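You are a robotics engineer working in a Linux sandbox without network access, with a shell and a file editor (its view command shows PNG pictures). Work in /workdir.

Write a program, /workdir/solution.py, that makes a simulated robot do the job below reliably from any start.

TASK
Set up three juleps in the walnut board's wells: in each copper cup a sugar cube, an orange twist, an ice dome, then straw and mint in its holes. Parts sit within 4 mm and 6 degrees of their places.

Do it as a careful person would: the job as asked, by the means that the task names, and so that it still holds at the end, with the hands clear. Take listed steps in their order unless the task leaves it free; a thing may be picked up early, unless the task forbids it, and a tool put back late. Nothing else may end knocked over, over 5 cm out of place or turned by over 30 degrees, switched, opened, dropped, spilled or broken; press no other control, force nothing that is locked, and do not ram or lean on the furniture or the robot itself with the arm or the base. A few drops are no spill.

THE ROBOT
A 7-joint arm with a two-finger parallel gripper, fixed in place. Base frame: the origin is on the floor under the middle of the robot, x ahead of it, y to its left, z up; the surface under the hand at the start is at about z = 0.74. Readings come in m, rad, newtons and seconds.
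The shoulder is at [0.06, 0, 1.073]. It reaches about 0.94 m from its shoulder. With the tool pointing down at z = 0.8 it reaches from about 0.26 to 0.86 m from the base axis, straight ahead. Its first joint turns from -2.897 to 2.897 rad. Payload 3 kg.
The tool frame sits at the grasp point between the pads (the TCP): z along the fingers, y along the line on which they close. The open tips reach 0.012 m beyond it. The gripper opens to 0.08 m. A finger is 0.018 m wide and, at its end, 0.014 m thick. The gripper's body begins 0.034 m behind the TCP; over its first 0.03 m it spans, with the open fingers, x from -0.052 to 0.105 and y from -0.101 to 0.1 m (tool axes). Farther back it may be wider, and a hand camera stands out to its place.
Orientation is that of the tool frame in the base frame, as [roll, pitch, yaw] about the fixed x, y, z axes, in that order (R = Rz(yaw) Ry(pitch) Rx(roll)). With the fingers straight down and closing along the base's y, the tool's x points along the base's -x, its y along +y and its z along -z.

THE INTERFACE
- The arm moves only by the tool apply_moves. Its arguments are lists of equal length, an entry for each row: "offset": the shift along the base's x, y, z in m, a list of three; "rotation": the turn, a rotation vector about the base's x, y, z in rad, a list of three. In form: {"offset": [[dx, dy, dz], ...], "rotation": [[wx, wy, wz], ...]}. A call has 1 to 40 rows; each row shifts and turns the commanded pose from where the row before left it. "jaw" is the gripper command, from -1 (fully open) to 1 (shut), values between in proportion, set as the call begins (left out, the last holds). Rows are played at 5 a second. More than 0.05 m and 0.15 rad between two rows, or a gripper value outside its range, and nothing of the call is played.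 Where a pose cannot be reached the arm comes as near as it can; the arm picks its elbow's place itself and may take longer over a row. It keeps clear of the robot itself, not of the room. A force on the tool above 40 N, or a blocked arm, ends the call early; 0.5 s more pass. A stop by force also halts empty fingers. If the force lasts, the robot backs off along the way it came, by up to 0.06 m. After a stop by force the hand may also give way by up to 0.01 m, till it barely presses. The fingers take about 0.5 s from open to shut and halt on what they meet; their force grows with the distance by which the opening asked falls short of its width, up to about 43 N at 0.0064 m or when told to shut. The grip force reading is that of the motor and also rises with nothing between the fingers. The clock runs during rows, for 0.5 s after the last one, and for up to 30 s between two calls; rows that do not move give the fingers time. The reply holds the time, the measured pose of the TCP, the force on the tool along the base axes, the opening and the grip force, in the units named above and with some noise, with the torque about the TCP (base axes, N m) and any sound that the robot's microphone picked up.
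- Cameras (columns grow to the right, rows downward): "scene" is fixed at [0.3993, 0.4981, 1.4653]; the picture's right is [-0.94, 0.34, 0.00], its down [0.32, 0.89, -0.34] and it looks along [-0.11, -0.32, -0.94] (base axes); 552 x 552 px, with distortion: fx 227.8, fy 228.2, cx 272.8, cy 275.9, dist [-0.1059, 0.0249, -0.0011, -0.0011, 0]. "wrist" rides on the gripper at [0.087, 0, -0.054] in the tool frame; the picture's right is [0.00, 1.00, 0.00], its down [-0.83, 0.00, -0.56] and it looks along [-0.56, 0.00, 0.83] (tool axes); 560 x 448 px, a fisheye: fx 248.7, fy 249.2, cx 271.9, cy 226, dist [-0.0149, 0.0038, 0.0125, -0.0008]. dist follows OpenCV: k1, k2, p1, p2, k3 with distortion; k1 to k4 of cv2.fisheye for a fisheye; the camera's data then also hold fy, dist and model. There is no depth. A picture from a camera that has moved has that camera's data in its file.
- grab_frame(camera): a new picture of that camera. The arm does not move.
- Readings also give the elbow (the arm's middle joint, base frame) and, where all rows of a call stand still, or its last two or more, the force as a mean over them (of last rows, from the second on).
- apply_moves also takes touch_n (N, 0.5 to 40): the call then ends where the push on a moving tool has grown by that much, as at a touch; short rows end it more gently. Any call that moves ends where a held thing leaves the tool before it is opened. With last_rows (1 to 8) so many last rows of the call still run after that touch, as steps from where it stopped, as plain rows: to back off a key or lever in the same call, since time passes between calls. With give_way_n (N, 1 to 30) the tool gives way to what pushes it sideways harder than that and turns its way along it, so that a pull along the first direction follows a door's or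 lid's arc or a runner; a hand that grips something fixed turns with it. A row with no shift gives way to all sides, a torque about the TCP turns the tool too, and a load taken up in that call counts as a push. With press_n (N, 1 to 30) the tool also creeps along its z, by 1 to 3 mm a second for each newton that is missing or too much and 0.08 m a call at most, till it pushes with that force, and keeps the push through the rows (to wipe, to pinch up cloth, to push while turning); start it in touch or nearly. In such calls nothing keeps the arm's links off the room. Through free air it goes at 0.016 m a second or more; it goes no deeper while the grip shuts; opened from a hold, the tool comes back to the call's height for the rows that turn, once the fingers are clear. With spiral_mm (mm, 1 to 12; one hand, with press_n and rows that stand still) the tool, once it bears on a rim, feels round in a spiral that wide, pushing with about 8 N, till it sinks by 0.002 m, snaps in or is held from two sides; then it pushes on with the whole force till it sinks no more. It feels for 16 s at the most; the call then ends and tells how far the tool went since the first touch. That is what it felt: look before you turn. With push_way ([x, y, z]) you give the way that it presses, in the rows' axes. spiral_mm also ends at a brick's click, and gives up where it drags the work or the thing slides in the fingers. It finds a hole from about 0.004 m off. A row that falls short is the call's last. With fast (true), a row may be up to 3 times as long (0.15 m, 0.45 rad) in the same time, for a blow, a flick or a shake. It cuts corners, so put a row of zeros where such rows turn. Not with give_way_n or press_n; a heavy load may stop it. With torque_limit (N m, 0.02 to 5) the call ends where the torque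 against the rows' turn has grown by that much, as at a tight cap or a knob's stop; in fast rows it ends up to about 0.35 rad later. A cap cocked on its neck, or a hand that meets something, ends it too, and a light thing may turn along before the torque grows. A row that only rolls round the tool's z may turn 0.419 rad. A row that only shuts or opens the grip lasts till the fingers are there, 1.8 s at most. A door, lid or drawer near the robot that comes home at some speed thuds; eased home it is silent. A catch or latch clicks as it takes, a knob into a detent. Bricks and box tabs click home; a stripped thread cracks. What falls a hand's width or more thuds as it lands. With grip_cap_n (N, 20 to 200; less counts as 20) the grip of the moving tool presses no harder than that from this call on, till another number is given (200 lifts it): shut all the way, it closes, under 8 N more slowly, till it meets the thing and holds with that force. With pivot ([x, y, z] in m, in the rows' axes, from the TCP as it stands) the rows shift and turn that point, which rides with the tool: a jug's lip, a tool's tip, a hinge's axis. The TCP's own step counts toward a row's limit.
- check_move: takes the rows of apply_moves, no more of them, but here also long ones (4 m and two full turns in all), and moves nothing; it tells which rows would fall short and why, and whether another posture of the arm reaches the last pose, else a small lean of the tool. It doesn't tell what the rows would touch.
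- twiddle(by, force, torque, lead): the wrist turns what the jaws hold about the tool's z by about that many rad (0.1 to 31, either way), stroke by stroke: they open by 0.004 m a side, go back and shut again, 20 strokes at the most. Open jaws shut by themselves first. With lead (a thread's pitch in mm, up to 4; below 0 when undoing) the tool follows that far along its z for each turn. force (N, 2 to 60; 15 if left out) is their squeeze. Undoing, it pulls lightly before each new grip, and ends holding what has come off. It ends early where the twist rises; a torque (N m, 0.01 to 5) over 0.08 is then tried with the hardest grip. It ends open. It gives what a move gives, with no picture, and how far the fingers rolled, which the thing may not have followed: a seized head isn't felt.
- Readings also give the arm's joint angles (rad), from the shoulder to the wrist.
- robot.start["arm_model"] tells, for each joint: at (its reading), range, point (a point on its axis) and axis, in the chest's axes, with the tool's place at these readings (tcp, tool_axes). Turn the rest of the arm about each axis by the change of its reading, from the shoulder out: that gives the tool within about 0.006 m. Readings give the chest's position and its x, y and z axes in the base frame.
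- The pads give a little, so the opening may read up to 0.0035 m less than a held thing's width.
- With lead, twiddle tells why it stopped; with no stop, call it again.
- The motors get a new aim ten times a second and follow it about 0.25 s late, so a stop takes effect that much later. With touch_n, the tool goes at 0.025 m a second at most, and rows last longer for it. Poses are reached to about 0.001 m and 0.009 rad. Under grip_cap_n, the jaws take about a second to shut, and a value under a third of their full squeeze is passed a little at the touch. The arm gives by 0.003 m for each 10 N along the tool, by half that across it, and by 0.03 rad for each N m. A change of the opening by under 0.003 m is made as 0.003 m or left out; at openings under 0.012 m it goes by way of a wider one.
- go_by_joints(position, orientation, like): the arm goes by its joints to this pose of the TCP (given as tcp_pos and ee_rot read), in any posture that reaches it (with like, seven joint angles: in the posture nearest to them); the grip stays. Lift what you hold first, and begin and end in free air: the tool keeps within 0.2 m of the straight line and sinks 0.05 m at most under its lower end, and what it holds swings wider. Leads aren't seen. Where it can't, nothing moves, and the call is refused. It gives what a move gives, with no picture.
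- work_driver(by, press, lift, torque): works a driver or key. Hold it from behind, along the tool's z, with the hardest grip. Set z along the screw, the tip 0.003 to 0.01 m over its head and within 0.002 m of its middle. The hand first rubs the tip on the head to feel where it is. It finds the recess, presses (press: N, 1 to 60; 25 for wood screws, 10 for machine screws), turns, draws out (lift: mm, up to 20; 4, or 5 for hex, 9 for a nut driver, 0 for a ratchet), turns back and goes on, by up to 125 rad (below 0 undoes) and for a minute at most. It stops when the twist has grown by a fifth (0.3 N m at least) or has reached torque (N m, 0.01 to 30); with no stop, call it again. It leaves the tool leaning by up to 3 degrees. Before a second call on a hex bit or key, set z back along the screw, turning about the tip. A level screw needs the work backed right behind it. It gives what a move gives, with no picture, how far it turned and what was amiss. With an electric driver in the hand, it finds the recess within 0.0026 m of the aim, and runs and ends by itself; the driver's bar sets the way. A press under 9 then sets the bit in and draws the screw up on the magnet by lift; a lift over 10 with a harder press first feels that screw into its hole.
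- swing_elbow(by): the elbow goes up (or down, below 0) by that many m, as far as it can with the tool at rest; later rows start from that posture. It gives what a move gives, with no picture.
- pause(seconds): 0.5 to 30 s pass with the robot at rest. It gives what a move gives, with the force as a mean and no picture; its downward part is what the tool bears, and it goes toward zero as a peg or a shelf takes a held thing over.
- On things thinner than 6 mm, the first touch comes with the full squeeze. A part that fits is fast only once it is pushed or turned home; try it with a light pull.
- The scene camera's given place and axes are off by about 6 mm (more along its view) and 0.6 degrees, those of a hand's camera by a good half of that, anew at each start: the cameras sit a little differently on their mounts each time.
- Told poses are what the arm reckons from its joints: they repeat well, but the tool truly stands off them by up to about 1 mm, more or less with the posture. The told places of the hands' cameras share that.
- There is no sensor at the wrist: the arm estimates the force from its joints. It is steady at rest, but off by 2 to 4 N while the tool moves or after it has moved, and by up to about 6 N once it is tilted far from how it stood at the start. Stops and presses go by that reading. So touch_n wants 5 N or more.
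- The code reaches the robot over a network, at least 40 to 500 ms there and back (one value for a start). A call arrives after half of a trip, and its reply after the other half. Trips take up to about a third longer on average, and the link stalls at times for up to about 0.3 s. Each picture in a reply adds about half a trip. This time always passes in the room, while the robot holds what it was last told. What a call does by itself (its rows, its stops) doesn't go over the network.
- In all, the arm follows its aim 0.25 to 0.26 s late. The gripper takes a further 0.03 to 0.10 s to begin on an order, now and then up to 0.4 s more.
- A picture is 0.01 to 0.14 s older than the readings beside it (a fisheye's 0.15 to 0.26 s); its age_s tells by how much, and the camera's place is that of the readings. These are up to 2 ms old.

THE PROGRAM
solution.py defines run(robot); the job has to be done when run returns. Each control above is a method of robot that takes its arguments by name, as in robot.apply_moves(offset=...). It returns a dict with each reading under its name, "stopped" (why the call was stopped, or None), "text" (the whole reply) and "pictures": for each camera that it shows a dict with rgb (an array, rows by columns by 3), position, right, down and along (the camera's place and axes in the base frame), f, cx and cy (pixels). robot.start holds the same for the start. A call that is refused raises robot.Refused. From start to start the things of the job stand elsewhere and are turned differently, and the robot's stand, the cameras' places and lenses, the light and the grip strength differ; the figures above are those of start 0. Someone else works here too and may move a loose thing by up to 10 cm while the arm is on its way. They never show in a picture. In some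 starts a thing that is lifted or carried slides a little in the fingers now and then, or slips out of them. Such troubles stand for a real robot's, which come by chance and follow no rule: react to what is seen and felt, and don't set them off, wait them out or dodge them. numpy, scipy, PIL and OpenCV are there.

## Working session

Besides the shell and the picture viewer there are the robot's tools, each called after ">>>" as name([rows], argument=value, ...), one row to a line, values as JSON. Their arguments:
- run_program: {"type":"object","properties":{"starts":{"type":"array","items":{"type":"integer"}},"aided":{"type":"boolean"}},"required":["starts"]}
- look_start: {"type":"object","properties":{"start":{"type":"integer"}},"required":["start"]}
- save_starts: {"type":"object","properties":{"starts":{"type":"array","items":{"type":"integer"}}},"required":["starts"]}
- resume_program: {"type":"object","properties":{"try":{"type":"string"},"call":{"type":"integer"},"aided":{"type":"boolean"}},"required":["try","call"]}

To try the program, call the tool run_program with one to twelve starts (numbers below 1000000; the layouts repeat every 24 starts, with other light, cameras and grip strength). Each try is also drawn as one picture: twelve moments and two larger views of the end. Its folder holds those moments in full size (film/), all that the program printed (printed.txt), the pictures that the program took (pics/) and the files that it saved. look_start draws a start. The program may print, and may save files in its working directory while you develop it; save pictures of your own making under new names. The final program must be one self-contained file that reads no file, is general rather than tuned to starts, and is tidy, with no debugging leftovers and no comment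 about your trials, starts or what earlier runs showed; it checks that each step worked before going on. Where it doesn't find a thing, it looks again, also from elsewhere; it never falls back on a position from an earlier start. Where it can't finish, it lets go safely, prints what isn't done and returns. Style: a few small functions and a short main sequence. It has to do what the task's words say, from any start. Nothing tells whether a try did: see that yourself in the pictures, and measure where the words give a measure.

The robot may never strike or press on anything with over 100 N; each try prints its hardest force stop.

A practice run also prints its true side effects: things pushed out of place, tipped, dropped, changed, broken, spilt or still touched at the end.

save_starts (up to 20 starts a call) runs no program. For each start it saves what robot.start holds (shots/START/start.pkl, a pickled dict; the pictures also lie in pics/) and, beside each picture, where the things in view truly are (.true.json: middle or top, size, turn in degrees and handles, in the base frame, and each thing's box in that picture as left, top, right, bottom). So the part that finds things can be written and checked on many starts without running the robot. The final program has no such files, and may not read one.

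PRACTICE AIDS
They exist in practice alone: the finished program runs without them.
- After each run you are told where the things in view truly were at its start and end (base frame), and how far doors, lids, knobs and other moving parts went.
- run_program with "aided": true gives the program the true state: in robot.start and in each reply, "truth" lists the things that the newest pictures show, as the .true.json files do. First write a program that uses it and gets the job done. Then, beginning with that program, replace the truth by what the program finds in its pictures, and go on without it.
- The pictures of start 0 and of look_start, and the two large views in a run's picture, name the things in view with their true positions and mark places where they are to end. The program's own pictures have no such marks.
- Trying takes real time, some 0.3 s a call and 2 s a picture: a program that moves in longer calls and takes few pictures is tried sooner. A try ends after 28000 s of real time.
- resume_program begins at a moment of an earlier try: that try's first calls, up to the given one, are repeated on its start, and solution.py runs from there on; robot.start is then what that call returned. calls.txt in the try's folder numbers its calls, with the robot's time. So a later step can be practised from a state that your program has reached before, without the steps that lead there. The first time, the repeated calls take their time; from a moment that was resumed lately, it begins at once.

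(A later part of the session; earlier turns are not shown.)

```bash
cd /workdir && ls && wc -l src/*.py exp/*.py && cat mk.sh && cat src/a_geom.py src/b_arm.py
```

```text
base.py
cam.py
data
dev.py
exp
mk.sh
old
pics
runs
shots
solution.py
src
start0
survey_prog.py
t1.py
t10.py
t11.py
t12.py
t13.py
t14.py
t15.py
t16.py
t2.py
t3.py
t4.py
t5.py
t6.py
t7.py
t8.py
t9.py
tools_show.py
toy
v
vv.py
vw.py
   170 src/a_geom.py
   103 src/b_arm.py
   138 src/c_pic.py
    89 src/d_cal.py
   190 src/e_find.py
   188 src/f_stick.py
   125 src/g_room.py
    99 src/h_plan.py
   103 src/i_hand.py
   242 src/j_job.py
    30 exp/common.py
    54 exp/d1.py
    62 exp/e1.py
    11 exp/e2.py
    29 exp/e3.py
    18 exp/e4.py
    19 exp/e5.py
    46 exp/e6.py
    13 exp/e7.py
    11 exp/h.py
    23 exp/l1.py
    19 exp/l2.py
    77 exp/log.py
    15 exp/m1.py
    23 exp/m2.py
    21 exp/m3.py
    24 exp/m4.py
    22 exp/s1.py
    62 exp/x.py
  2026 total
#!/bin/bash
# usage: mk.sh extra.py  -> solution.py = src/* + extra
cat src/*.py "$@" > solution.py
"""Sets up three juleps in the walnut board's wells, as the recipe card shows them.

The hand camera surveys the counter and finds the parts. Each part is then looked at closely, gripped in
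a way that keeps the hand clear at both ends, put in its place and checked there.
"""
from collections import namedtuple
from itertools import product

import cv2
import numpy as np
from scipy import ndimage
from scipy.optimize import least_squares
from scipy.spatial.transform import Rotation

UP = np.array([0.0, 0.0, 1.0])
TOOL_DOWN = np.diag([-1.0, 1.0, -1.0])
LENS = np.array([0.087, 0.0, -0.054])      # the hand camera's nominal place in the tool frame
PAD = (0.009, 0.0092, 0.0094)              # a finger pad's half width, thickness and reach beyond the TCP
FINGERTIP = 0.012

COUNTER = 0.74
FLOOR = 0.004                              # the thickness of a cup's floor, of the dish and of the ice pan
BOARD_SIZE = (0.135, 0.0475, 0.022)        # half length, half width, height
WELL_PITCH, WELL_RADIUS, WELL_DEPTH = 0.088, 0.0264, 0.010
CUP_HEIGHT, CUP_MOUTH = 0.095, 0.0282
HOLE_HEIGHT, HOLE_DEPTH, HOLE_OFFSET, HOLE_RADIUS = 0.078, 0.056, 0.0125, 0.0041
CUBE_SIDE, TWIST_TOP = 0.015, 0.0115
STICK, CROWN = 0.1245, 0.110               # the length of a straw or stalk; where a stalk's leaves sit
STRAW_RADIUS, STEM_RADIUS = 0.0035, 0.0022

# outline: (height, radius) pairs. seat: where its foot belongs, in the frame of what carries it.
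# grip: the height at which it is held. tilts: of the tool against its axis, the best first.
# sides: from how many sides it can be gripped. turns: in how many positions round its axis it looks the same.
# width: between the pads. pinch: the opening asked to hold it. opening: to reach round it.
Kind = namedtuple("Kind", "name outline seat grip tilts sides turns width pinch opening")
ROUND = 24
BOARD = Kind("walnut board", None, None, None, None, 0, 2, None, None, None)
CUP = Kind("copper cup", ((0, 0.026), (CUP_HEIGHT, 0.030)), (0, 0, BOARD_SIZE[2] - WELL_DEPTH),
           0.082, (0, 0.2, -0.2, 0.4, -0.4, 0.6), ROUND, ROUND, 0.059, 0.054, 0.072)
CUBE = Kind("sugar cube", ((0, 0.0105), (CUBE_SIDE, 0.0105)), (0, -0.009, FLOOR),
            0.017, (0,), 4, 4, 0.0144, 0.011, 0.024)
TWIST = Kind("orange twist", ((0, 0.012), (0.014, 0.012)), (0, 0.0095, FLOOR),
             0.0145, (0,), 2, 1, 0.0144, 0.011, 0.023)
DOME = Kind("ice dome", ((0, 0.023), (0.05, 0.026), (0.052, 0.029), (0.066, 0.026), (0.076, 0.016), (0.08, 0.003)),
            (0, 0, 0.045), 0.056, (0, 0.15, -0.15, 0.3, -0.3), ROUND, 2, 0.0575, 0.052, 0.068)
STRAW = Kind("straw", ((0, STRAW_RADIUS), (STICK, STRAW_RADIUS)), (HOLE_OFFSET, 0, HOLE_HEIGHT - HOLE_DEPTH),
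             0.113, (0, 0.2, -0.15, 0.4, 0.6), ROUND, ROUND, 0.007, 0.0064, 0.018)
MINT = Kind("mint stalk", ((0, STEM_RADIUS), (0.098, STEM_RADIUS), (0.104, 0.013), (CROWN, 0.0165), (0.118, 0.013),
                           (STICK, 0.003)), (-HOLE_OFFSET, 0, HOLE_HEIGHT - HOLE_DEPTH),
            CROWN, (0, 0.3, 0.75, 0.9, 0.62, 1.1, 1.3, 1.45), ROUND, ROUND, 0.030, 0.026, 0.042)
KINDS = (BOARD, CUP, CUBE, TWIST, DOME, STRAW, MINT)


# ------------------------------------------------------------------ geometry

def unit(v):
    v = np.asarray(v, float)
    return v / (np.linalg.norm(v, axis=-1, keepdims=True) + 1e-12)


def turn(vector):
    return cv2.Rodrigues(np.asarray(vector, float))[0]


def turn_vector(matrix):
    return Rotation.from_matrix(matrix).as_rotvec()


def wrap(angle, period=2 * np.pi):
    return (angle + period / 2) % period - period / 2


def heading(angle):
    return np.array([np.cos(angle), np.sin(angle), 0.0])


def bearing(v):
    return np.arctan2(v[1], v[0])


def at_height(p, z):
    return np.array([p[0], p[1], z])


def apart(a, b):
    """Distance between two places, seen from above."""
    return np.hypot(a[0] - b[0], a[1] - b[1])


def facing(yaw, tilt=0.0):
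    """Tool axes with the fingers down, the camera looking along yaw, and the fingers tilted that way."""
    return turn(yaw * UP) @ turn([0.0, -tilt, 0.0]) @ TOOL_DOWN


def swing(a, b):
    """The shortest rotation vector that turns direction a into direction b."""
    axis = np.cross(a, b)
    return unit(axis) * np.arctan2(np.linalg.norm(axis), np.dot(a, b))


def ramp(x, low, high):
    """Goes from 0 at low to 1 at high."""
    return np.clip((x - low) / (high - low), 0.0, 1.0)


def circle(count):
    """Level directions all round."""
    angles = np.arange(count) * 2 * np.pi / count
    return np.c_[np.cos(angles), np.sin(angles), np.zeros(count)]


def ring_round(way, radius):
    """Eight offsets round a direction."""
    return radius * circle(8) @ turn(swing(UP, way)).T


def box_skin(low, high, step):
    """Points on the faces of a box."""
    axes = [np.linspace(a, b, int(abs(b - a) / step) + 2) for a, b in zip(low, high)]
    points = np.stack(np.meshgrid(*axes), -1).reshape(-1, 3)
    return points[((points == low) | (points == high)).any(1)]


class Pose(namedtuple("Pose", "p R")):
    """A place and three axes. pose @ other chains poses, pose(points) carries points out of its frame."""

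    def __matmul__(self, other):
        return Pose(self.p + self.R @ other.p, self.R @ other.R)

    def __call__(self, points):
        return self.p + np.asarray(points) @ self.R.T

    def inverse(self):
        return Pose(-self.p @ self.R, self.R.T)

    def shifted(self, by):
        return Pose(self.p + by, self.R)

    def backed(self, by):
        return self.shifted(-by * self.R[:, 2])

    def spun(self, angle):
        return Pose(self.p, self.R @ turn(angle * UP))


class Part:
    """A thing of the job. Its frame sits under its middle, z along its axis, x to the right once it is in place."""

    def __init__(self, kind, foot, yaw=0.0, way=UP, quality=1.0):
        self.kind, self.quality = kind, quality
        self.pose = Pose(np.array(foot, float), turn(swing(UP, way)) @ turn(yaw * UP))

    foot = property(lambda self: self.pose.p)
    way = property(lambda self: self.pose.R[:, 2])
    yaw = property(lambda self: bearing(self.pose.R[:, 0]))
    middle = property(lambda self: self.pose(UP * (self.kind.outline[-1][0] / 2 if self.kind.outline else 0.0)))

    def face(self, yaw):
        """Of the positions in which it looks the same, takes the one nearest to yaw."""
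        self.pose = self.pose.spun(yaw + wrap(self.yaw - yaw, 2 * np.pi / self.kind.turns) - self.yaw)
        return self


def skin(kind, step=0.0015):
    """Points on the surface of a thing, in its own frame."""
    if kind is BOARD:
        return box_skin([-BOARD_SIZE[0], -BOARD_SIZE[1], BOARD_SIZE[2]], BOARD_SIZE, step)
    corners = np.array([(0.0, 0.0), *kind.outline, (kind.outline[-1][0], 0.0)])
    rings = np.vstack([np.linspace(a, b, int(np.linalg.norm(b - a) / step) + 2) for a, b in zip(corners, corners[1:])])
    return np.vstack([height * UP + radius * circle(int(2 * np.pi * radius / step) + 3) for height, radius in rings])


# ------------------------------------------------------------------ the arm

class Kinematics:
    """The arm's joints, to tell beforehand which poses it can reach."""

    def __init__(self, start):
        model = start["arm_model"]
        chest = np.array(start["chest position"])
        self.zero = np.array(model["at"])
        self.limits = np.array(model["range"])
        self.points = np.array(model["point"]) + chest
        self.axes = unit(model["axis"])
        self.tcp = np.array(model["tcp"]) + chest
        self.tool = Rotation.from_euler("xyz", start["ee_rot"]).as_matrix()
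        self.shoulder = self.points[0]

    def forward(self, q):
        R, t, points, axes = np.eye(3), np.zeros(3), [], []
        for point, axis, angle in zip(self.points, self.axes, q - self.zero):
            points.append(R @ point + t)
            axes.append(R @ axis)
            R = R @ turn(axis * angle)
            t = points[-1] - R @ point
        return R @ self.tcp + t, R @ self.tool, np.array(points), np.array(axes)

    def azimuth(self, p):
        return bearing(p - self.shoulder)

    def split(self, pose):
        """A tool orientation as its lean from straight down and a yaw within the last joint's range."""
        lean = swing(-UP, pose.R[:, 2])
        yaw = bearing(-(turn(-lean) @ pose.R)[:, 0])
        middle = self.azimuth(pose.p) - self.limits[6].mean()
        return lean, middle + wrap(yaw - middle)

    def solve(self, pose, margin=0.1):
        """Elbow-up joint angles for a pose, or None where it lies out of easy reach."""
        low, high = self.limits[:, 0] + margin, self.limits[:, 1] - margin
        low[3] = 0.62
        low[2], high[2] = -0.8, 0.8
        azimuth = self.azimuth(pose.p)
        q = np.array([azimuth, 0.4, 0.0, 1.9, 0.0, 0.8, azimuth - self.split(pose)[1]])
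        for _ in range(60):
            q = np.clip(q, low, high)
            here, axes_now, points, axes = self.forward(q)
            error = np.r_[pose.p - here, 0.3 * turn_vector(pose.R @ axes_now.T)]
            if np.linalg.norm(error) < 5e-4:
                return q
            J = np.vstack([np.cross(axes, here - points).T, 0.3 * axes.T])
            step = J.T @ np.linalg.solve(J @ J.T + 2e-4 * np.eye(6), error)
            J[:, ((q <= low) & (step < 0)) | ((q >= high) & (step > 0))] = 0.0
            step = J.T @ np.linalg.solve(J @ J.T + 2e-4 * np.eye(6), error)
            q = q + step * min(1.0, 0.4 / (np.abs(step).max() + 1e-9))
        return None


class Arm:
    """Moves the tool to absolute poses and keeps the newest readings."""

    def __init__(self, robot):
        self.robot = robot
        self.joints = Kinematics(robot.start)
        self.read(robot.start)
        self.aim = self.pose

    def read(self, reply):
        self.pose = Pose(np.array(reply["tcp_pos"]), Rotation.from_euler("xyz", reply["ee_rot"]).as_matrix())
        self.width, self.squeeze = reply["grip_width"], reply["finger_force"]

    def steps(self, start, end, stride):
        """Poses from start to end, near enough to each other to be rows."""
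        (lean0, yaw0), (lean1, yaw1) = self.joints.split(start), self.joints.split(end)
        angle = np.linalg.norm(lean1 - lean0) + abs(yaw1 - yaw0)
        count = int(np.ceil(max(np.linalg.norm(end.p - start.p) / stride, angle / 0.14, 1)))
        return [Pose(start.p + (end.p - start.p) * s,
                     turn(lean0 + (lean1 - lean0) * s) @ facing(yaw0 + (yaw1 - yaw0) * s))
                for s in np.arange(1, count + 1) / count]

    def move(self, *poses, stride=0.04, **options):
        """Goes through the poses; tells whether the last one was reached."""
        path = [self.aim]
        for pose in poses:
            path += self.steps(path[-1], pose, stride)
        for first in range(0, len(path) - 1, 40):
            part = path[first:first + 41]
            reply = self.robot.apply_moves(
                offset=[(b.p - a.p).tolist() for a, b in zip(part, part[1:])],
                rotation=[turn_vector(b.R @ a.R.T).tolist() for a, b in zip(part, part[1:])], **options)
            self.read(reply)
            self.aim = part[-1]
            if reply["stopped"] or np.linalg.norm(self.pose.p - self.aim.p) > 0.008:
                self.aim = self.pose
                return False
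        return True

    def feel(self, *poses):
        """Goes slowly through the poses; tells whether it got there without touching anything."""
        return self.move(*poses, touch_n=6)

    def open(self, width):
        self.move(self.aim, self.aim, jaw=float(np.clip(1 - width / 0.04, -1, 1)), grip_cap_n=20)
```

```bash
cd /workdir && cat src/c_pic.py src/d_cal.py
```

```text
# ------------------------------------------------------------------ pictures

class Picture:
    """A picture of the hand camera, with the mapping between its pixels and the room."""

    def __init__(self, data, tool, width, mount, white):
        self.rgb = np.asarray(data["rgb"], np.float32)
        self.gray = (self.rgb / white).mean(2).astype(np.float32)
        tones = np.log(cv2.GaussianBlur(self.rgb, (0, 0), 0.6) / white + 0.04).astype(np.float32)
        self.light, self.red, self.blue = tones.mean(2), tones[..., 0] - tones[..., 1], tones[..., 2] - tones[..., 1]
        self.tool, self.width = tool, width
        self.told_place = np.array(data["position"], float)
        self.told_axes = Rotation.from_matrix([data["right"], data["down"], data["along"]]).as_matrix()
        self.K = np.array([[data["f"], 0, data["cx"]], [0, data["fy"], data["cy"]], [0, 0, 1.0]])
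        self.dist = np.array(data["dist"], float)
        self.remount(mount)
        self.free = self.free_pixels()

    def remount(self, mount):
        """Applies the camera's measured offset from its told place: a turn and a shift in its own axes."""
        self.axes = turn(mount[:3]) @ self.told_axes
        self.place = self.told_place + mount[3:] @ self.told_axes

    def pixels(self, points):
        v = (points - self.place) @ self.axes.T
        r = np.hypot(v[..., 0], v[..., 1]) + 1e-9
        a = np.arctan2(r, v[..., 2])
        a2, k = a * a, self.dist
        scale = a * (1 + a2 * (k[0] + a2 * (k[1] + a2 * (k[2] + a2 * k[3])))) / r
        scale = np.where(a < 1.4, scale, 10 / r)
        return v[..., :2] * scale[..., None] * self.K.diagonal()[:2] + self.K[:2, 2]

    def own_rays(self, pixels):
        flat = cv2.fisheye.undistortPoints(np.array(pixels, float).reshape(-1, 1, 2), self.K, self.dist)
        return unit(np.c_[flat.reshape(-1, 2), np.ones(len(flat))]).reshape(np.shape(pixels)[:-1] + (3,))

    def rays(self, pixels):
        return self.own_rays(pixels) @ self.axes

    def on_level(self, pixels, z):
        rays = self.rays(pixels)
        return self.place + rays * (z - self.place[2]) / np.minimum(rays[..., 2:], -1e-3)

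    def cover(self, mask, points):
        """Clears the pixels behind a convex body."""
        outline = cv2.convexHull(np.round(self.pixels(np.asarray(points))).astype(np.int32))
        cv2.fillConvexPoly(mask, outline, 0)

    def free_pixels(self):
        """The pixels that show the room: inside the lens circle and not hidden by the hand."""
        rows, columns = np.indices(self.rgb.shape[:2])
        radius = np.hypot(columns - self.K[0, 2], rows - self.K[1, 2])
        mask = (radius < 1.08 * self.K[0, 0]).astype(np.uint8)
        edge = self.pixels(self.tool([[0.021, y, -0.030] for y in np.linspace(-0.14, 0.14, 29)]))
        mask[rows > np.interp(columns, edge[:, 0], edge[:, 1])] = 0
        for side in (-1, 1):
            for part in ([(0.014, -0.002, 0.016), (-0.012, -0.002, 0.018)],
                         [(-0.004, -0.002, 0.016), (-0.024, 0.002, 0.028), (-0.036, 0.002, 0.028)]):
                self.cover(mask, self.tool([[x, side * (self.width / 2 + y), z] for z, *ys in part
                                                 for y in ys for x in (-0.012, 0.012)]))
        mask[[0, -1]] = mask[:, [0, -1]] = 0
        return mask

    def sample(self, image, points):
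        """The values of one of this picture's layers where the points show."""
        return self.at(image, self.pixels(points))

    def view_of(self, points):
        """Where the points show, and how much this picture counts there."""
        pixels, offset = self.pixels(points), self.place - points
        square = (offset ** 2).sum(-1)
        return pixels, self.at(self.free, pixels) * np.maximum(offset[..., 2], 0.0) ** 2 / square ** 2

    @staticmethod
    def at(image, pixels):
        flat = pixels.reshape(-1, 2).astype(np.float32)
        padded = np.resize(flat, (-(-len(flat) // 256), 256, 2))
        values = cv2.remap(image, padded, None, cv2.INTER_LINEAR)
        return values.reshape((-1,) + image.shape[2:])[:len(flat)].reshape(pixels.shape[:-1] + image.shape[2:])


class Grid:
    """Square cells over a patch of the counter."""

    def __init__(self, middle, reach, cell):
        self.cell = cell
        self.size = 2 * int(round(reach / cell)) + 1
        self.corner = np.array(middle[:2]) - cell * (self.size // 2)

    def points(self, z):
        rows, columns = np.indices((self.size, self.size))
        return self.place(np.stack([columns, rows], -1), z)

    def place(self, cells, z):
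        flat = self.corner + np.asarray(cells) * self.cell
        return np.concatenate([flat, np.broadcast_to(z, flat.shape[:-1])[..., None]], -1)

    def cells(self, points):
        return (np.asarray(points)[..., :2] - self.corner) / self.cell

    def mean(self, image, inside, reach, yaw=0.0):
        """The mean of an image round each cell, over the offsets x, y (turned by yaw) where inside(x, y) holds."""
        count = int(reach / self.cell) + 1
        y, x = np.mgrid[-count:count + 1, -count:count + 1] * self.cell
        mask = inside(np.cos(yaw) * x + np.sin(yaw) * y, np.cos(yaw) * y - np.sin(yaw) * x).astype(np.float32)
        return cv2.filter2D(image, -1, mask / mask.sum())

    def ring(self, image, inner, outer):
        return self.mean(image, lambda x, y: (np.hypot(x, y) >= inner) & (np.hypot(x, y) <= outer), outer)

    def box(self, image, yaw, length, width):
        return self.mean(image, lambda x, y: (abs(x) <= length) & (abs(y) <= width), np.hypot(length, width), yaw)

    def best(self, score, yaws, z):
        """The top value, place and yaw of a score that depends on a yaw."""
        scores = np.array([score(yaw) for yaw in yaws])
        k, row, column = np.unravel_index(scores.argmax(), scores.shape)
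        return scores.max(), self.place([column, row], z), yaws[k]

    def peaks(self, score, least, spacing, z, most=12):
        """The places of a score's local maxima, the highest first."""
        top = ndimage.maximum_filter(score, int(2 * spacing / self.cell) + 1)
        cells = np.argwhere((score >= top) & (score > least))
        cells = cells[np.argsort(-score[tuple(cells.T)])]
        return [self.place(cell[::-1], z) for cell in cells[:most]]


def blend(pictures, layers, points):
    """The mean over the pictures of what their layers show at the points."""
    total = weights = 0.0
    for picture, layer in zip(pictures, layers):
        pixels, weight = picture.view_of(points)
        values = picture.at(layer, pixels)
        total = total + values * (weight[..., None] if layer.ndim == 3 else weight)
        weights = weights + weight
    return (total / ((weights[..., None] if layers[0].ndim == 3 else weights) + 1e-3)).astype(np.float32)


# ------------------------------------------------------------------ the camera's mount

def matched_pixels(pictures):
    """Pixel pairs that show the same spot in two pictures, as (first, second, pixels, pixels)."""
    sift, features, pairs = cv2.SIFT_create(1500, contrastThreshold=0.015), [], []
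    for picture in pictures:
        grid = Grid(picture.on_level(picture.K[:2, 2], COUNTER), 0.42, 0.0012)
        pixels = picture.pixels(grid.points(COUNTER))
        gray = np.uint8(picture.at(picture.rgb.mean(2), pixels))
        mask = cv2.erode(picture.at(picture.free, pixels), np.ones((11, 11)))
        keys, codes = sift.detectAndCompute(gray, mask)
        spots = grid.place(np.reshape([key.pt for key in keys], (-1, 2)) - 0.25, COUNTER)
        features.append((picture.pixels(spots), codes))
    for i, j in zip(*np.triu_indices(len(pictures), 1)):
        if min(len(features[i][0]), len(features[j][0])) > 10:
            matches = cv2.BFMatcher().knnMatch(features[i][1], features[j][1], 2)
            good = np.array([(a.queryIdx, a.trainIdx) for a, b in matches if a.distance < 0.7 * b.distance])
            if len(good) > 10 and np.linalg.norm(pictures[i].place - pictures[j].place) > 0.05:
                pairs.append((pictures[i], pictures[j], features[i][0][good[:, 0]], features[j][0][good[:, 1]]))
    return pairs


def crossing(place_a, rays_a, place_b, rays_b):
    """Where pairs of rays pass each other, and how far apart, as an angle."""
    normal = np.cross(rays_a, rays_b)
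    square = (normal ** 2).sum(-1) + 1e-9
    along_a = (np.cross(place_b - place_a, rays_b) * normal).sum(-1) / square
    along_b = (np.cross(place_b - place_a, rays_a) * normal).sum(-1) / square
    points = (place_a + along_a[..., None] * rays_a + place_b + along_b[..., None] * rays_b) / 2
    return points, ((place_b - place_a) * normal).sum(-1) / np.sqrt(square) / np.hypot(along_a, along_b)


def step_edge(profile):
    """Where a profile rises most steeply, in samples."""
    slope = ndimage.gaussian_filter1d(profile, 3.0, order=1)
    return float(np.argmax(slope))


def pad_marks(pictures):
    """Pixels on the outer edge and on the tip of each finger's dark pad."""
    picture = pictures[0]
    image = np.percentile([p.rgb.mean(2) for p in pictures], 70, axis=0).astype(np.float32)
    span, marks = np.arange(-0.007, 0.007, 0.0001), []
    for side in (-1, 1):
        y, z = np.meshgrid(picture.width / 2 + PAD[1] + span, PAD[2] + span)
        spots = picture.pixels(picture.tool(np.stack([0 * y + PAD[0], side * y, z], -1)))
        patch = picture.at(image, spots)
        outer = step_edge(patch[10:45].mean(0))
        inside = max(int(outer) - 35, 15)
        tip = step_edge(patch[:, inside - 15:inside + 15].mean(1))
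        marks.append((side, spots[30, int(outer)], spots[int(tip), inside]))
    return marks


def calibrate(pictures):
    """The camera's offset on its mount, from spots seen in several pictures and from the finger pads."""
    pairs = [(a, a.own_rays(u), b, b.own_rays(v)) for a, b, u, v in matched_pixels(pictures)]
    first, marks = pictures[0], pad_marks(pictures)

    def meetings(mount):
        for picture in pictures:
            picture.remount(mount)
        found = [crossing(a.place, u @ a.axes, b.place, v @ b.axes) for a, u, b, v in pairs]
        return np.vstack([f[0] for f in found]), np.concatenate([f[1] for f in found])

    def on_pad(pixel):
        lens, ray = first.tool.inverse()(first.place), first.rays(pixel) @ first.tool.R
        return lens + ray * (PAD[0] - lens[0]) / ray[0]

    def misfit(mount):
        gaps = meetings(mount)[1][likely]
        pads = [(side * on_pad(outer)[1] - first.width / 2 - PAD[1], on_pad(tip)[2] - PAD[2])
                for side, outer, tip in marks]
        return np.r_[250 * gaps, np.repeat(1000 * np.ravel(pads), 10), mount / 0.02]

    points, gaps = meetings(np.zeros(6))
    likely = (np.abs(gaps) < 0.04) & (np.abs(points[:, 2] - COUNTER - 0.12) < 0.16)
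    mount = least_squares(misfit, np.zeros(6), loss="cauchy", f_scale=0.4, x_scale=0.001).x
    meetings(mount)
    return mount


def white_of(frames):
    """The colour of the counter's marble in this light."""
    colours = np.vstack([np.reshape(frame["rgb"], (-1, 3))[::17] for frame in frames]).astype(float)
    level = colours.mean(1)
    return np.median(colours[(level > np.percentile(level, 55)) & (level < np.percentile(level, 90))], axis=0)
```

```bash
cd /workdir && cat src/e_find.py
```

```text
# ------------------------------------------------------------------ finding things by their edges

def steepest(profiles, span):
    """Where each profile rises most steeply, and by how much per metre."""
    slope = ndimage.gaussian_filter1d(profiles, 1.5, order=1, mode="nearest") / (span[1] - span[0])
    rows, best = np.arange(len(slope)), np.clip(slope.argmax(1), 1, len(span) - 2)
    before, top, after = slope[rows, best - 1], slope[rows, best], slope[rows, best + 1]
    shift = np.clip(0.5 * (before - after) / np.minimum(before - 2 * top + after, -1e-9), -1, 1)
    return span[best] + shift * (span[1] - span[0]), top


def fit_outline(pictures, outline, guess, slack, reaches=(0.005, 0.0025), shows=None):
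    """Fits an outline's figures to dark-to-bright edges; tells the share of the outline that was met.

    outline(figures) gives level edges as points, each with the direction to its brighter side.
    """
    figures = guess = np.array(guess, float)
    slack = np.array(slack)
    for reach in reaches:
        points, normals = outline(figures)
        span, marks = np.linspace(-reach, reach, 21), []
        for picture in pictures:
            pixels, weight = picture.view_of(points[:, None] + span[:, None] * normals[:, None])
            offset, rise = steepest(picture.at(picture.gray, pixels), span)
            weight = weight.min(1) * (shows(picture, points, normals) if shows else 1.0)
            marks += [np.c_[np.arange(len(points)), np.tile(picture.place, (len(points), 1)),
                            points + offset[:, None] * normals, weight, rise][weight > 0]]
        marks = np.vstack(marks)
        if len(marks) < 12:
            return guess, 0.0
        index, lens, spot, clear = marks[:, 0].astype(int), marks[:, 1:4], marks[:, 4:7], ramp(marks[:, 8], 4, 20)
        weight = marks[:, 7] / marks[:, 7].max()

        def gaps(figures):
            points, normals = (part[index] for part in outline(figures))
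            met = lens + (spot - lens) * ((points[:, 2] - lens[:, 2]) / (spot[:, 2] - lens[:, 2]))[:, None]
            return ((met - points) * normals).sum(1) / 0.0005

        def misfit(figures):
            gap = gaps(figures)
            return np.r_[np.sqrt(weight * clear) * gap / (1 + gap ** 2) ** 0.35, (figures - guess) / slack]

        figures = least_squares(misfit, figures, x_scale=slack, max_nfev=30).x
    return figures, np.average(clear * (np.abs(gaps(figures)) < 2), weights=weight)


def rectangle(half_length, half_width, step):
    """Points round a rectangle, short of its corners, with their outward directions."""
    points, normals = [], []
    for side in (-1, 1):
        for t in np.linspace(-0.75, 0.75, max(int(1.5 * half_length / step), 5)):
            points.append([t * half_length, side * half_width, 0.0])
            normals.append([0.0, side, 0.0])
        for t in np.linspace(-0.75, 0.75, max(int(1.5 * half_width / step), 5)):
            points.append([side * half_length, t * half_width, 0.0])
            normals.append([side, 0.0, 0.0])
    return np.array(points), np.array(normals)


def far_side(picture, points, normals):
    """Tells which edges of a top face stand free against what lies behind them."""
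    return ((points - picture.place) * normals).sum(1) > 0.0


def fit_board(pictures, middle, yaw):
    points, normals = rectangle(*BOARD_SIZE[:2], 0.004)
    sides, ways = len(points), circle(36)
    points = np.vstack([points] + [ways * WELL_RADIUS + [k * WELL_PITCH, 0, 0] for k in (-1, 0, 1)])
    normals = np.vstack([normals, ways, ways, ways])
    well = np.arange(len(points)) >= sides

    def outline(f):
        grown = points + normals * np.where(well, f[4], f[3])[:, None]
        return grown @ turn(f[2] * UP).T + [f[0], f[1], COUNTER + BOARD_SIZE[2]], normals @ turn(f[2] * UP).T

    f, share = fit_outline(pictures, outline, [*middle[:2], yaw, 0, 0], [0.01, 0.01, 0.1, 1e-4, 1e-4],
                           (0.008, 0.004, 0.0025), lambda *edge: far_side(*edge) | well)
    return Part(BOARD, at_height(f, COUNTER), f[2], quality=share)


def find_boards(pictures, middle, reach):
    grid, (length, width, height) = Grid(middle, reach + BOARD_SIZE[0], 0.003), BOARD_SIZE
    walnut = blend(pictures, [ramp(p.red, 0.07, 0.15) * ramp(p.light, -0.15, -0.35) * ramp(p.blue, -0.42, -0.28)
                              for p in pictures], grid.points(COUNTER + height))
    score, middle, yaw = grid.best(
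        lambda yaw: 3 * grid.box(walnut, yaw, length, width) - 2 * grid.box(walnut, yaw, length + 0.01, width + 0.01),
        np.radians(np.arange(0, 180, 2)), COUNTER)
    return sure([fit_board(pictures, middle, yaw)] if score > 0.6 else [], 0.35)


def sure(parts, least):
    """The parts that were seen well enough, the best first, each once."""
    kept = []
    for part in sorted(parts, key=lambda part: -part.quality):
        if part.quality >= least and all(np.linalg.norm(part.middle - other.middle) > 0.008 for other in kept):
            kept.append(part)
    return kept


def fit_cup(pictures, rim):
    ways = circle(48)
    f, share = fit_outline(pictures, lambda f: (f[:3] + ways * f[3], ways), [*rim, CUP_MOUTH],
                           [0.01, 0.01, 0.002, 0.0003])
    return Part(CUP, f[:3] - CUP_HEIGHT * UP, quality=share)


def find_cups(pictures, middle, reach, floor=COUNTER):
    grid = Grid(middle, reach + 0.035, 0.002)
    inside = blend(pictures, [ramp(p.light, -0.7, -1.4) * ramp(p.red - p.blue, 0.0, 0.2) for p in pictures],
                   grid.points(floor + CUP_HEIGHT))
    score = grid.ring(inside, 0.019, 0.026) - grid.ring(inside, 0.030, 0.035)
    return sure([fit_cup(pictures, rim) for rim in grid.peaks(score, 0.3, 0.03, floor + CUP_HEIGHT)], 0.5)


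def fit_dome(pictures, middle, yaw):
    ways, side = np.tile(circle(20), (2, 1)), np.repeat([-1.0, 1.0], 20)
    slope = np.outer(0.45 * side * ways[:, 0], UP)

    def outline(f):
        points = np.outer(side * HOLE_OFFSET, [1, 0, 0]) + (ways - slope) * f[4]
        return points @ turn(f[3] * UP).T + f[:3], ways @ turn(f[3] * UP).T

    f, share = fit_outline(pictures, outline, [*middle, yaw, HOLE_RADIUS], [0.005, 0.005, 0.002, 0.3, 0.0003],
                           (0.003, 0.002))
    return Part(DOME, f[:3] - HOLE_HEIGHT * UP, f[3], quality=share)


def find_domes(pictures, middle, reach, floor=COUNTER + FLOOR):
    grid, z = Grid(middle, reach + 0.022, 0.0012), floor + HOLE_HEIGHT
    gray, cool = cv2.split(blend(pictures, [np.dstack([p.gray, p.blue - p.red]) for p in pictures], grid.points(z)))
    around = grid.ring(gray, 0.006, 0.009)
    score = (1 - grid.ring(gray, 0.0, 0.0035) / (around + 0.05)) * ramp(around, 0.35, 0.6)
    holes = grid.peaks(score * ramp(grid.ring(cool, 0.006, 0.009), 0.02, 0.1), 0.15, 0.006, z)
    return sure([fit_dome(pictures, (a + b) / 2, bearing(b - a)) for i, a in enumerate(holes) for b in holes[:i]
                 if abs(apart(a, b) - 2 * HOLE_OFFSET) < 0.004], 0.7)


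def fit_cube(pictures, top):
    grid, half = Grid(top, 0.02, 0.0005), CUBE_SIDE / 2
    gray = blend(pictures, [p.gray for p in pictures], grid.points(top[2]))
    _, top, yaw = grid.best(lambda yaw: grid.box(gray, yaw, half, half) - grid.box(gray, yaw, 0.01, 0.01),
                            np.radians(np.arange(0, 90, 5)), top[2])
    points, normals = rectangle(half, half, 0.001)

    def outline(f):
        return (points + normals * f[4]) @ turn(f[3] * UP).T + f[:3], -normals @ turn(f[3] * UP).T

    f, share = fit_outline(pictures, outline, [*top, yaw, 0.0], [0.003, 0.003, 0.0005, 0.2, 0.0003], (0.002, 0.0015),
                           lambda picture, points, normals: np.where(far_side(picture, points, -normals), 1.0, 0.3))
    return Part(CUBE, f[:3] - CUBE_SIDE * UP, f[3], quality=share)


def find_cubes(pictures, middle, reach, floor=COUNTER + FLOOR):
    grid = Grid(middle, reach + 0.017, 0.0012)
    white = blend(pictures, [np.minimum(p.gray, 1.1) * ramp(p.red - p.blue, 0.3, 0.15) for p in pictures],
                  grid.points(floor + CUBE_SIDE))
    score = grid.ring(white, 0.0, 0.006) - grid.ring(white, 0.012, 0.017)
    return sure([fit_cube(pictures, top) for top in grid.peaks(score, 0.25, 0.008, floor + CUBE_SIDE)], 0.72)


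def peel(picture):
    return ramp(picture.red, 0.15, 0.4) * ramp(picture.blue, -0.15, -0.5)


def fit_twist(pictures, top):
    grid = Grid(top, 0.022, 0.0005)
    orange = blend(pictures, [peel(p) * np.minimum(p.gray / 0.5, 1.2) for p in pictures], grid.points(top[2]))

    def bands(x, y):
        return (abs(y) < 0.0075) & (abs(abs(x + 0.21 * y) - 0.005) < 0.0042)

    def beside(x, y):
        return (abs(y) < 0.011) & (abs(x + 0.21 * y) < 0.013) & ~bands(x, y)

    score, top, yaw = grid.best(
        lambda yaw: grid.mean(orange, bands, 0.015, yaw) - grid.mean(orange, beside, 0.019, yaw),
        np.radians(np.arange(0, 180, 3)), top[2])
    tails = [top + side * turn(yaw * UP) @ [0.011, 0.003, 0.0] - 0.008 * UP for side in (1, -1)]
    pale = blend(pictures, [p.gray * ramp(p.blue, 0.0, -0.15) * (1 - peel(p)) for p in pictures], np.array(tails))
    yaw += np.pi * (pale[1] > pale[0])
    return Part(TWIST, top + 0.0012 * heading(yaw) - TWIST_TOP * UP, yaw, quality=score)


def find_twists(pictures, middle, reach, floor=COUNTER + FLOOR):
    grid = Grid(middle, reach + 0.018, 0.0012)
    orange = blend(pictures, [peel(p) for p in pictures], grid.points(floor + TWIST_TOP))
    score = grid.ring(orange, 0.0, 0.007) - 1.5 * grid.ring(orange, 0.014, 0.018)
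    return sure([fit_twist(pictures, top) for top in grid.peaks(score, 0.5, 0.008, floor + TWIST_TOP)], 0.45)
```

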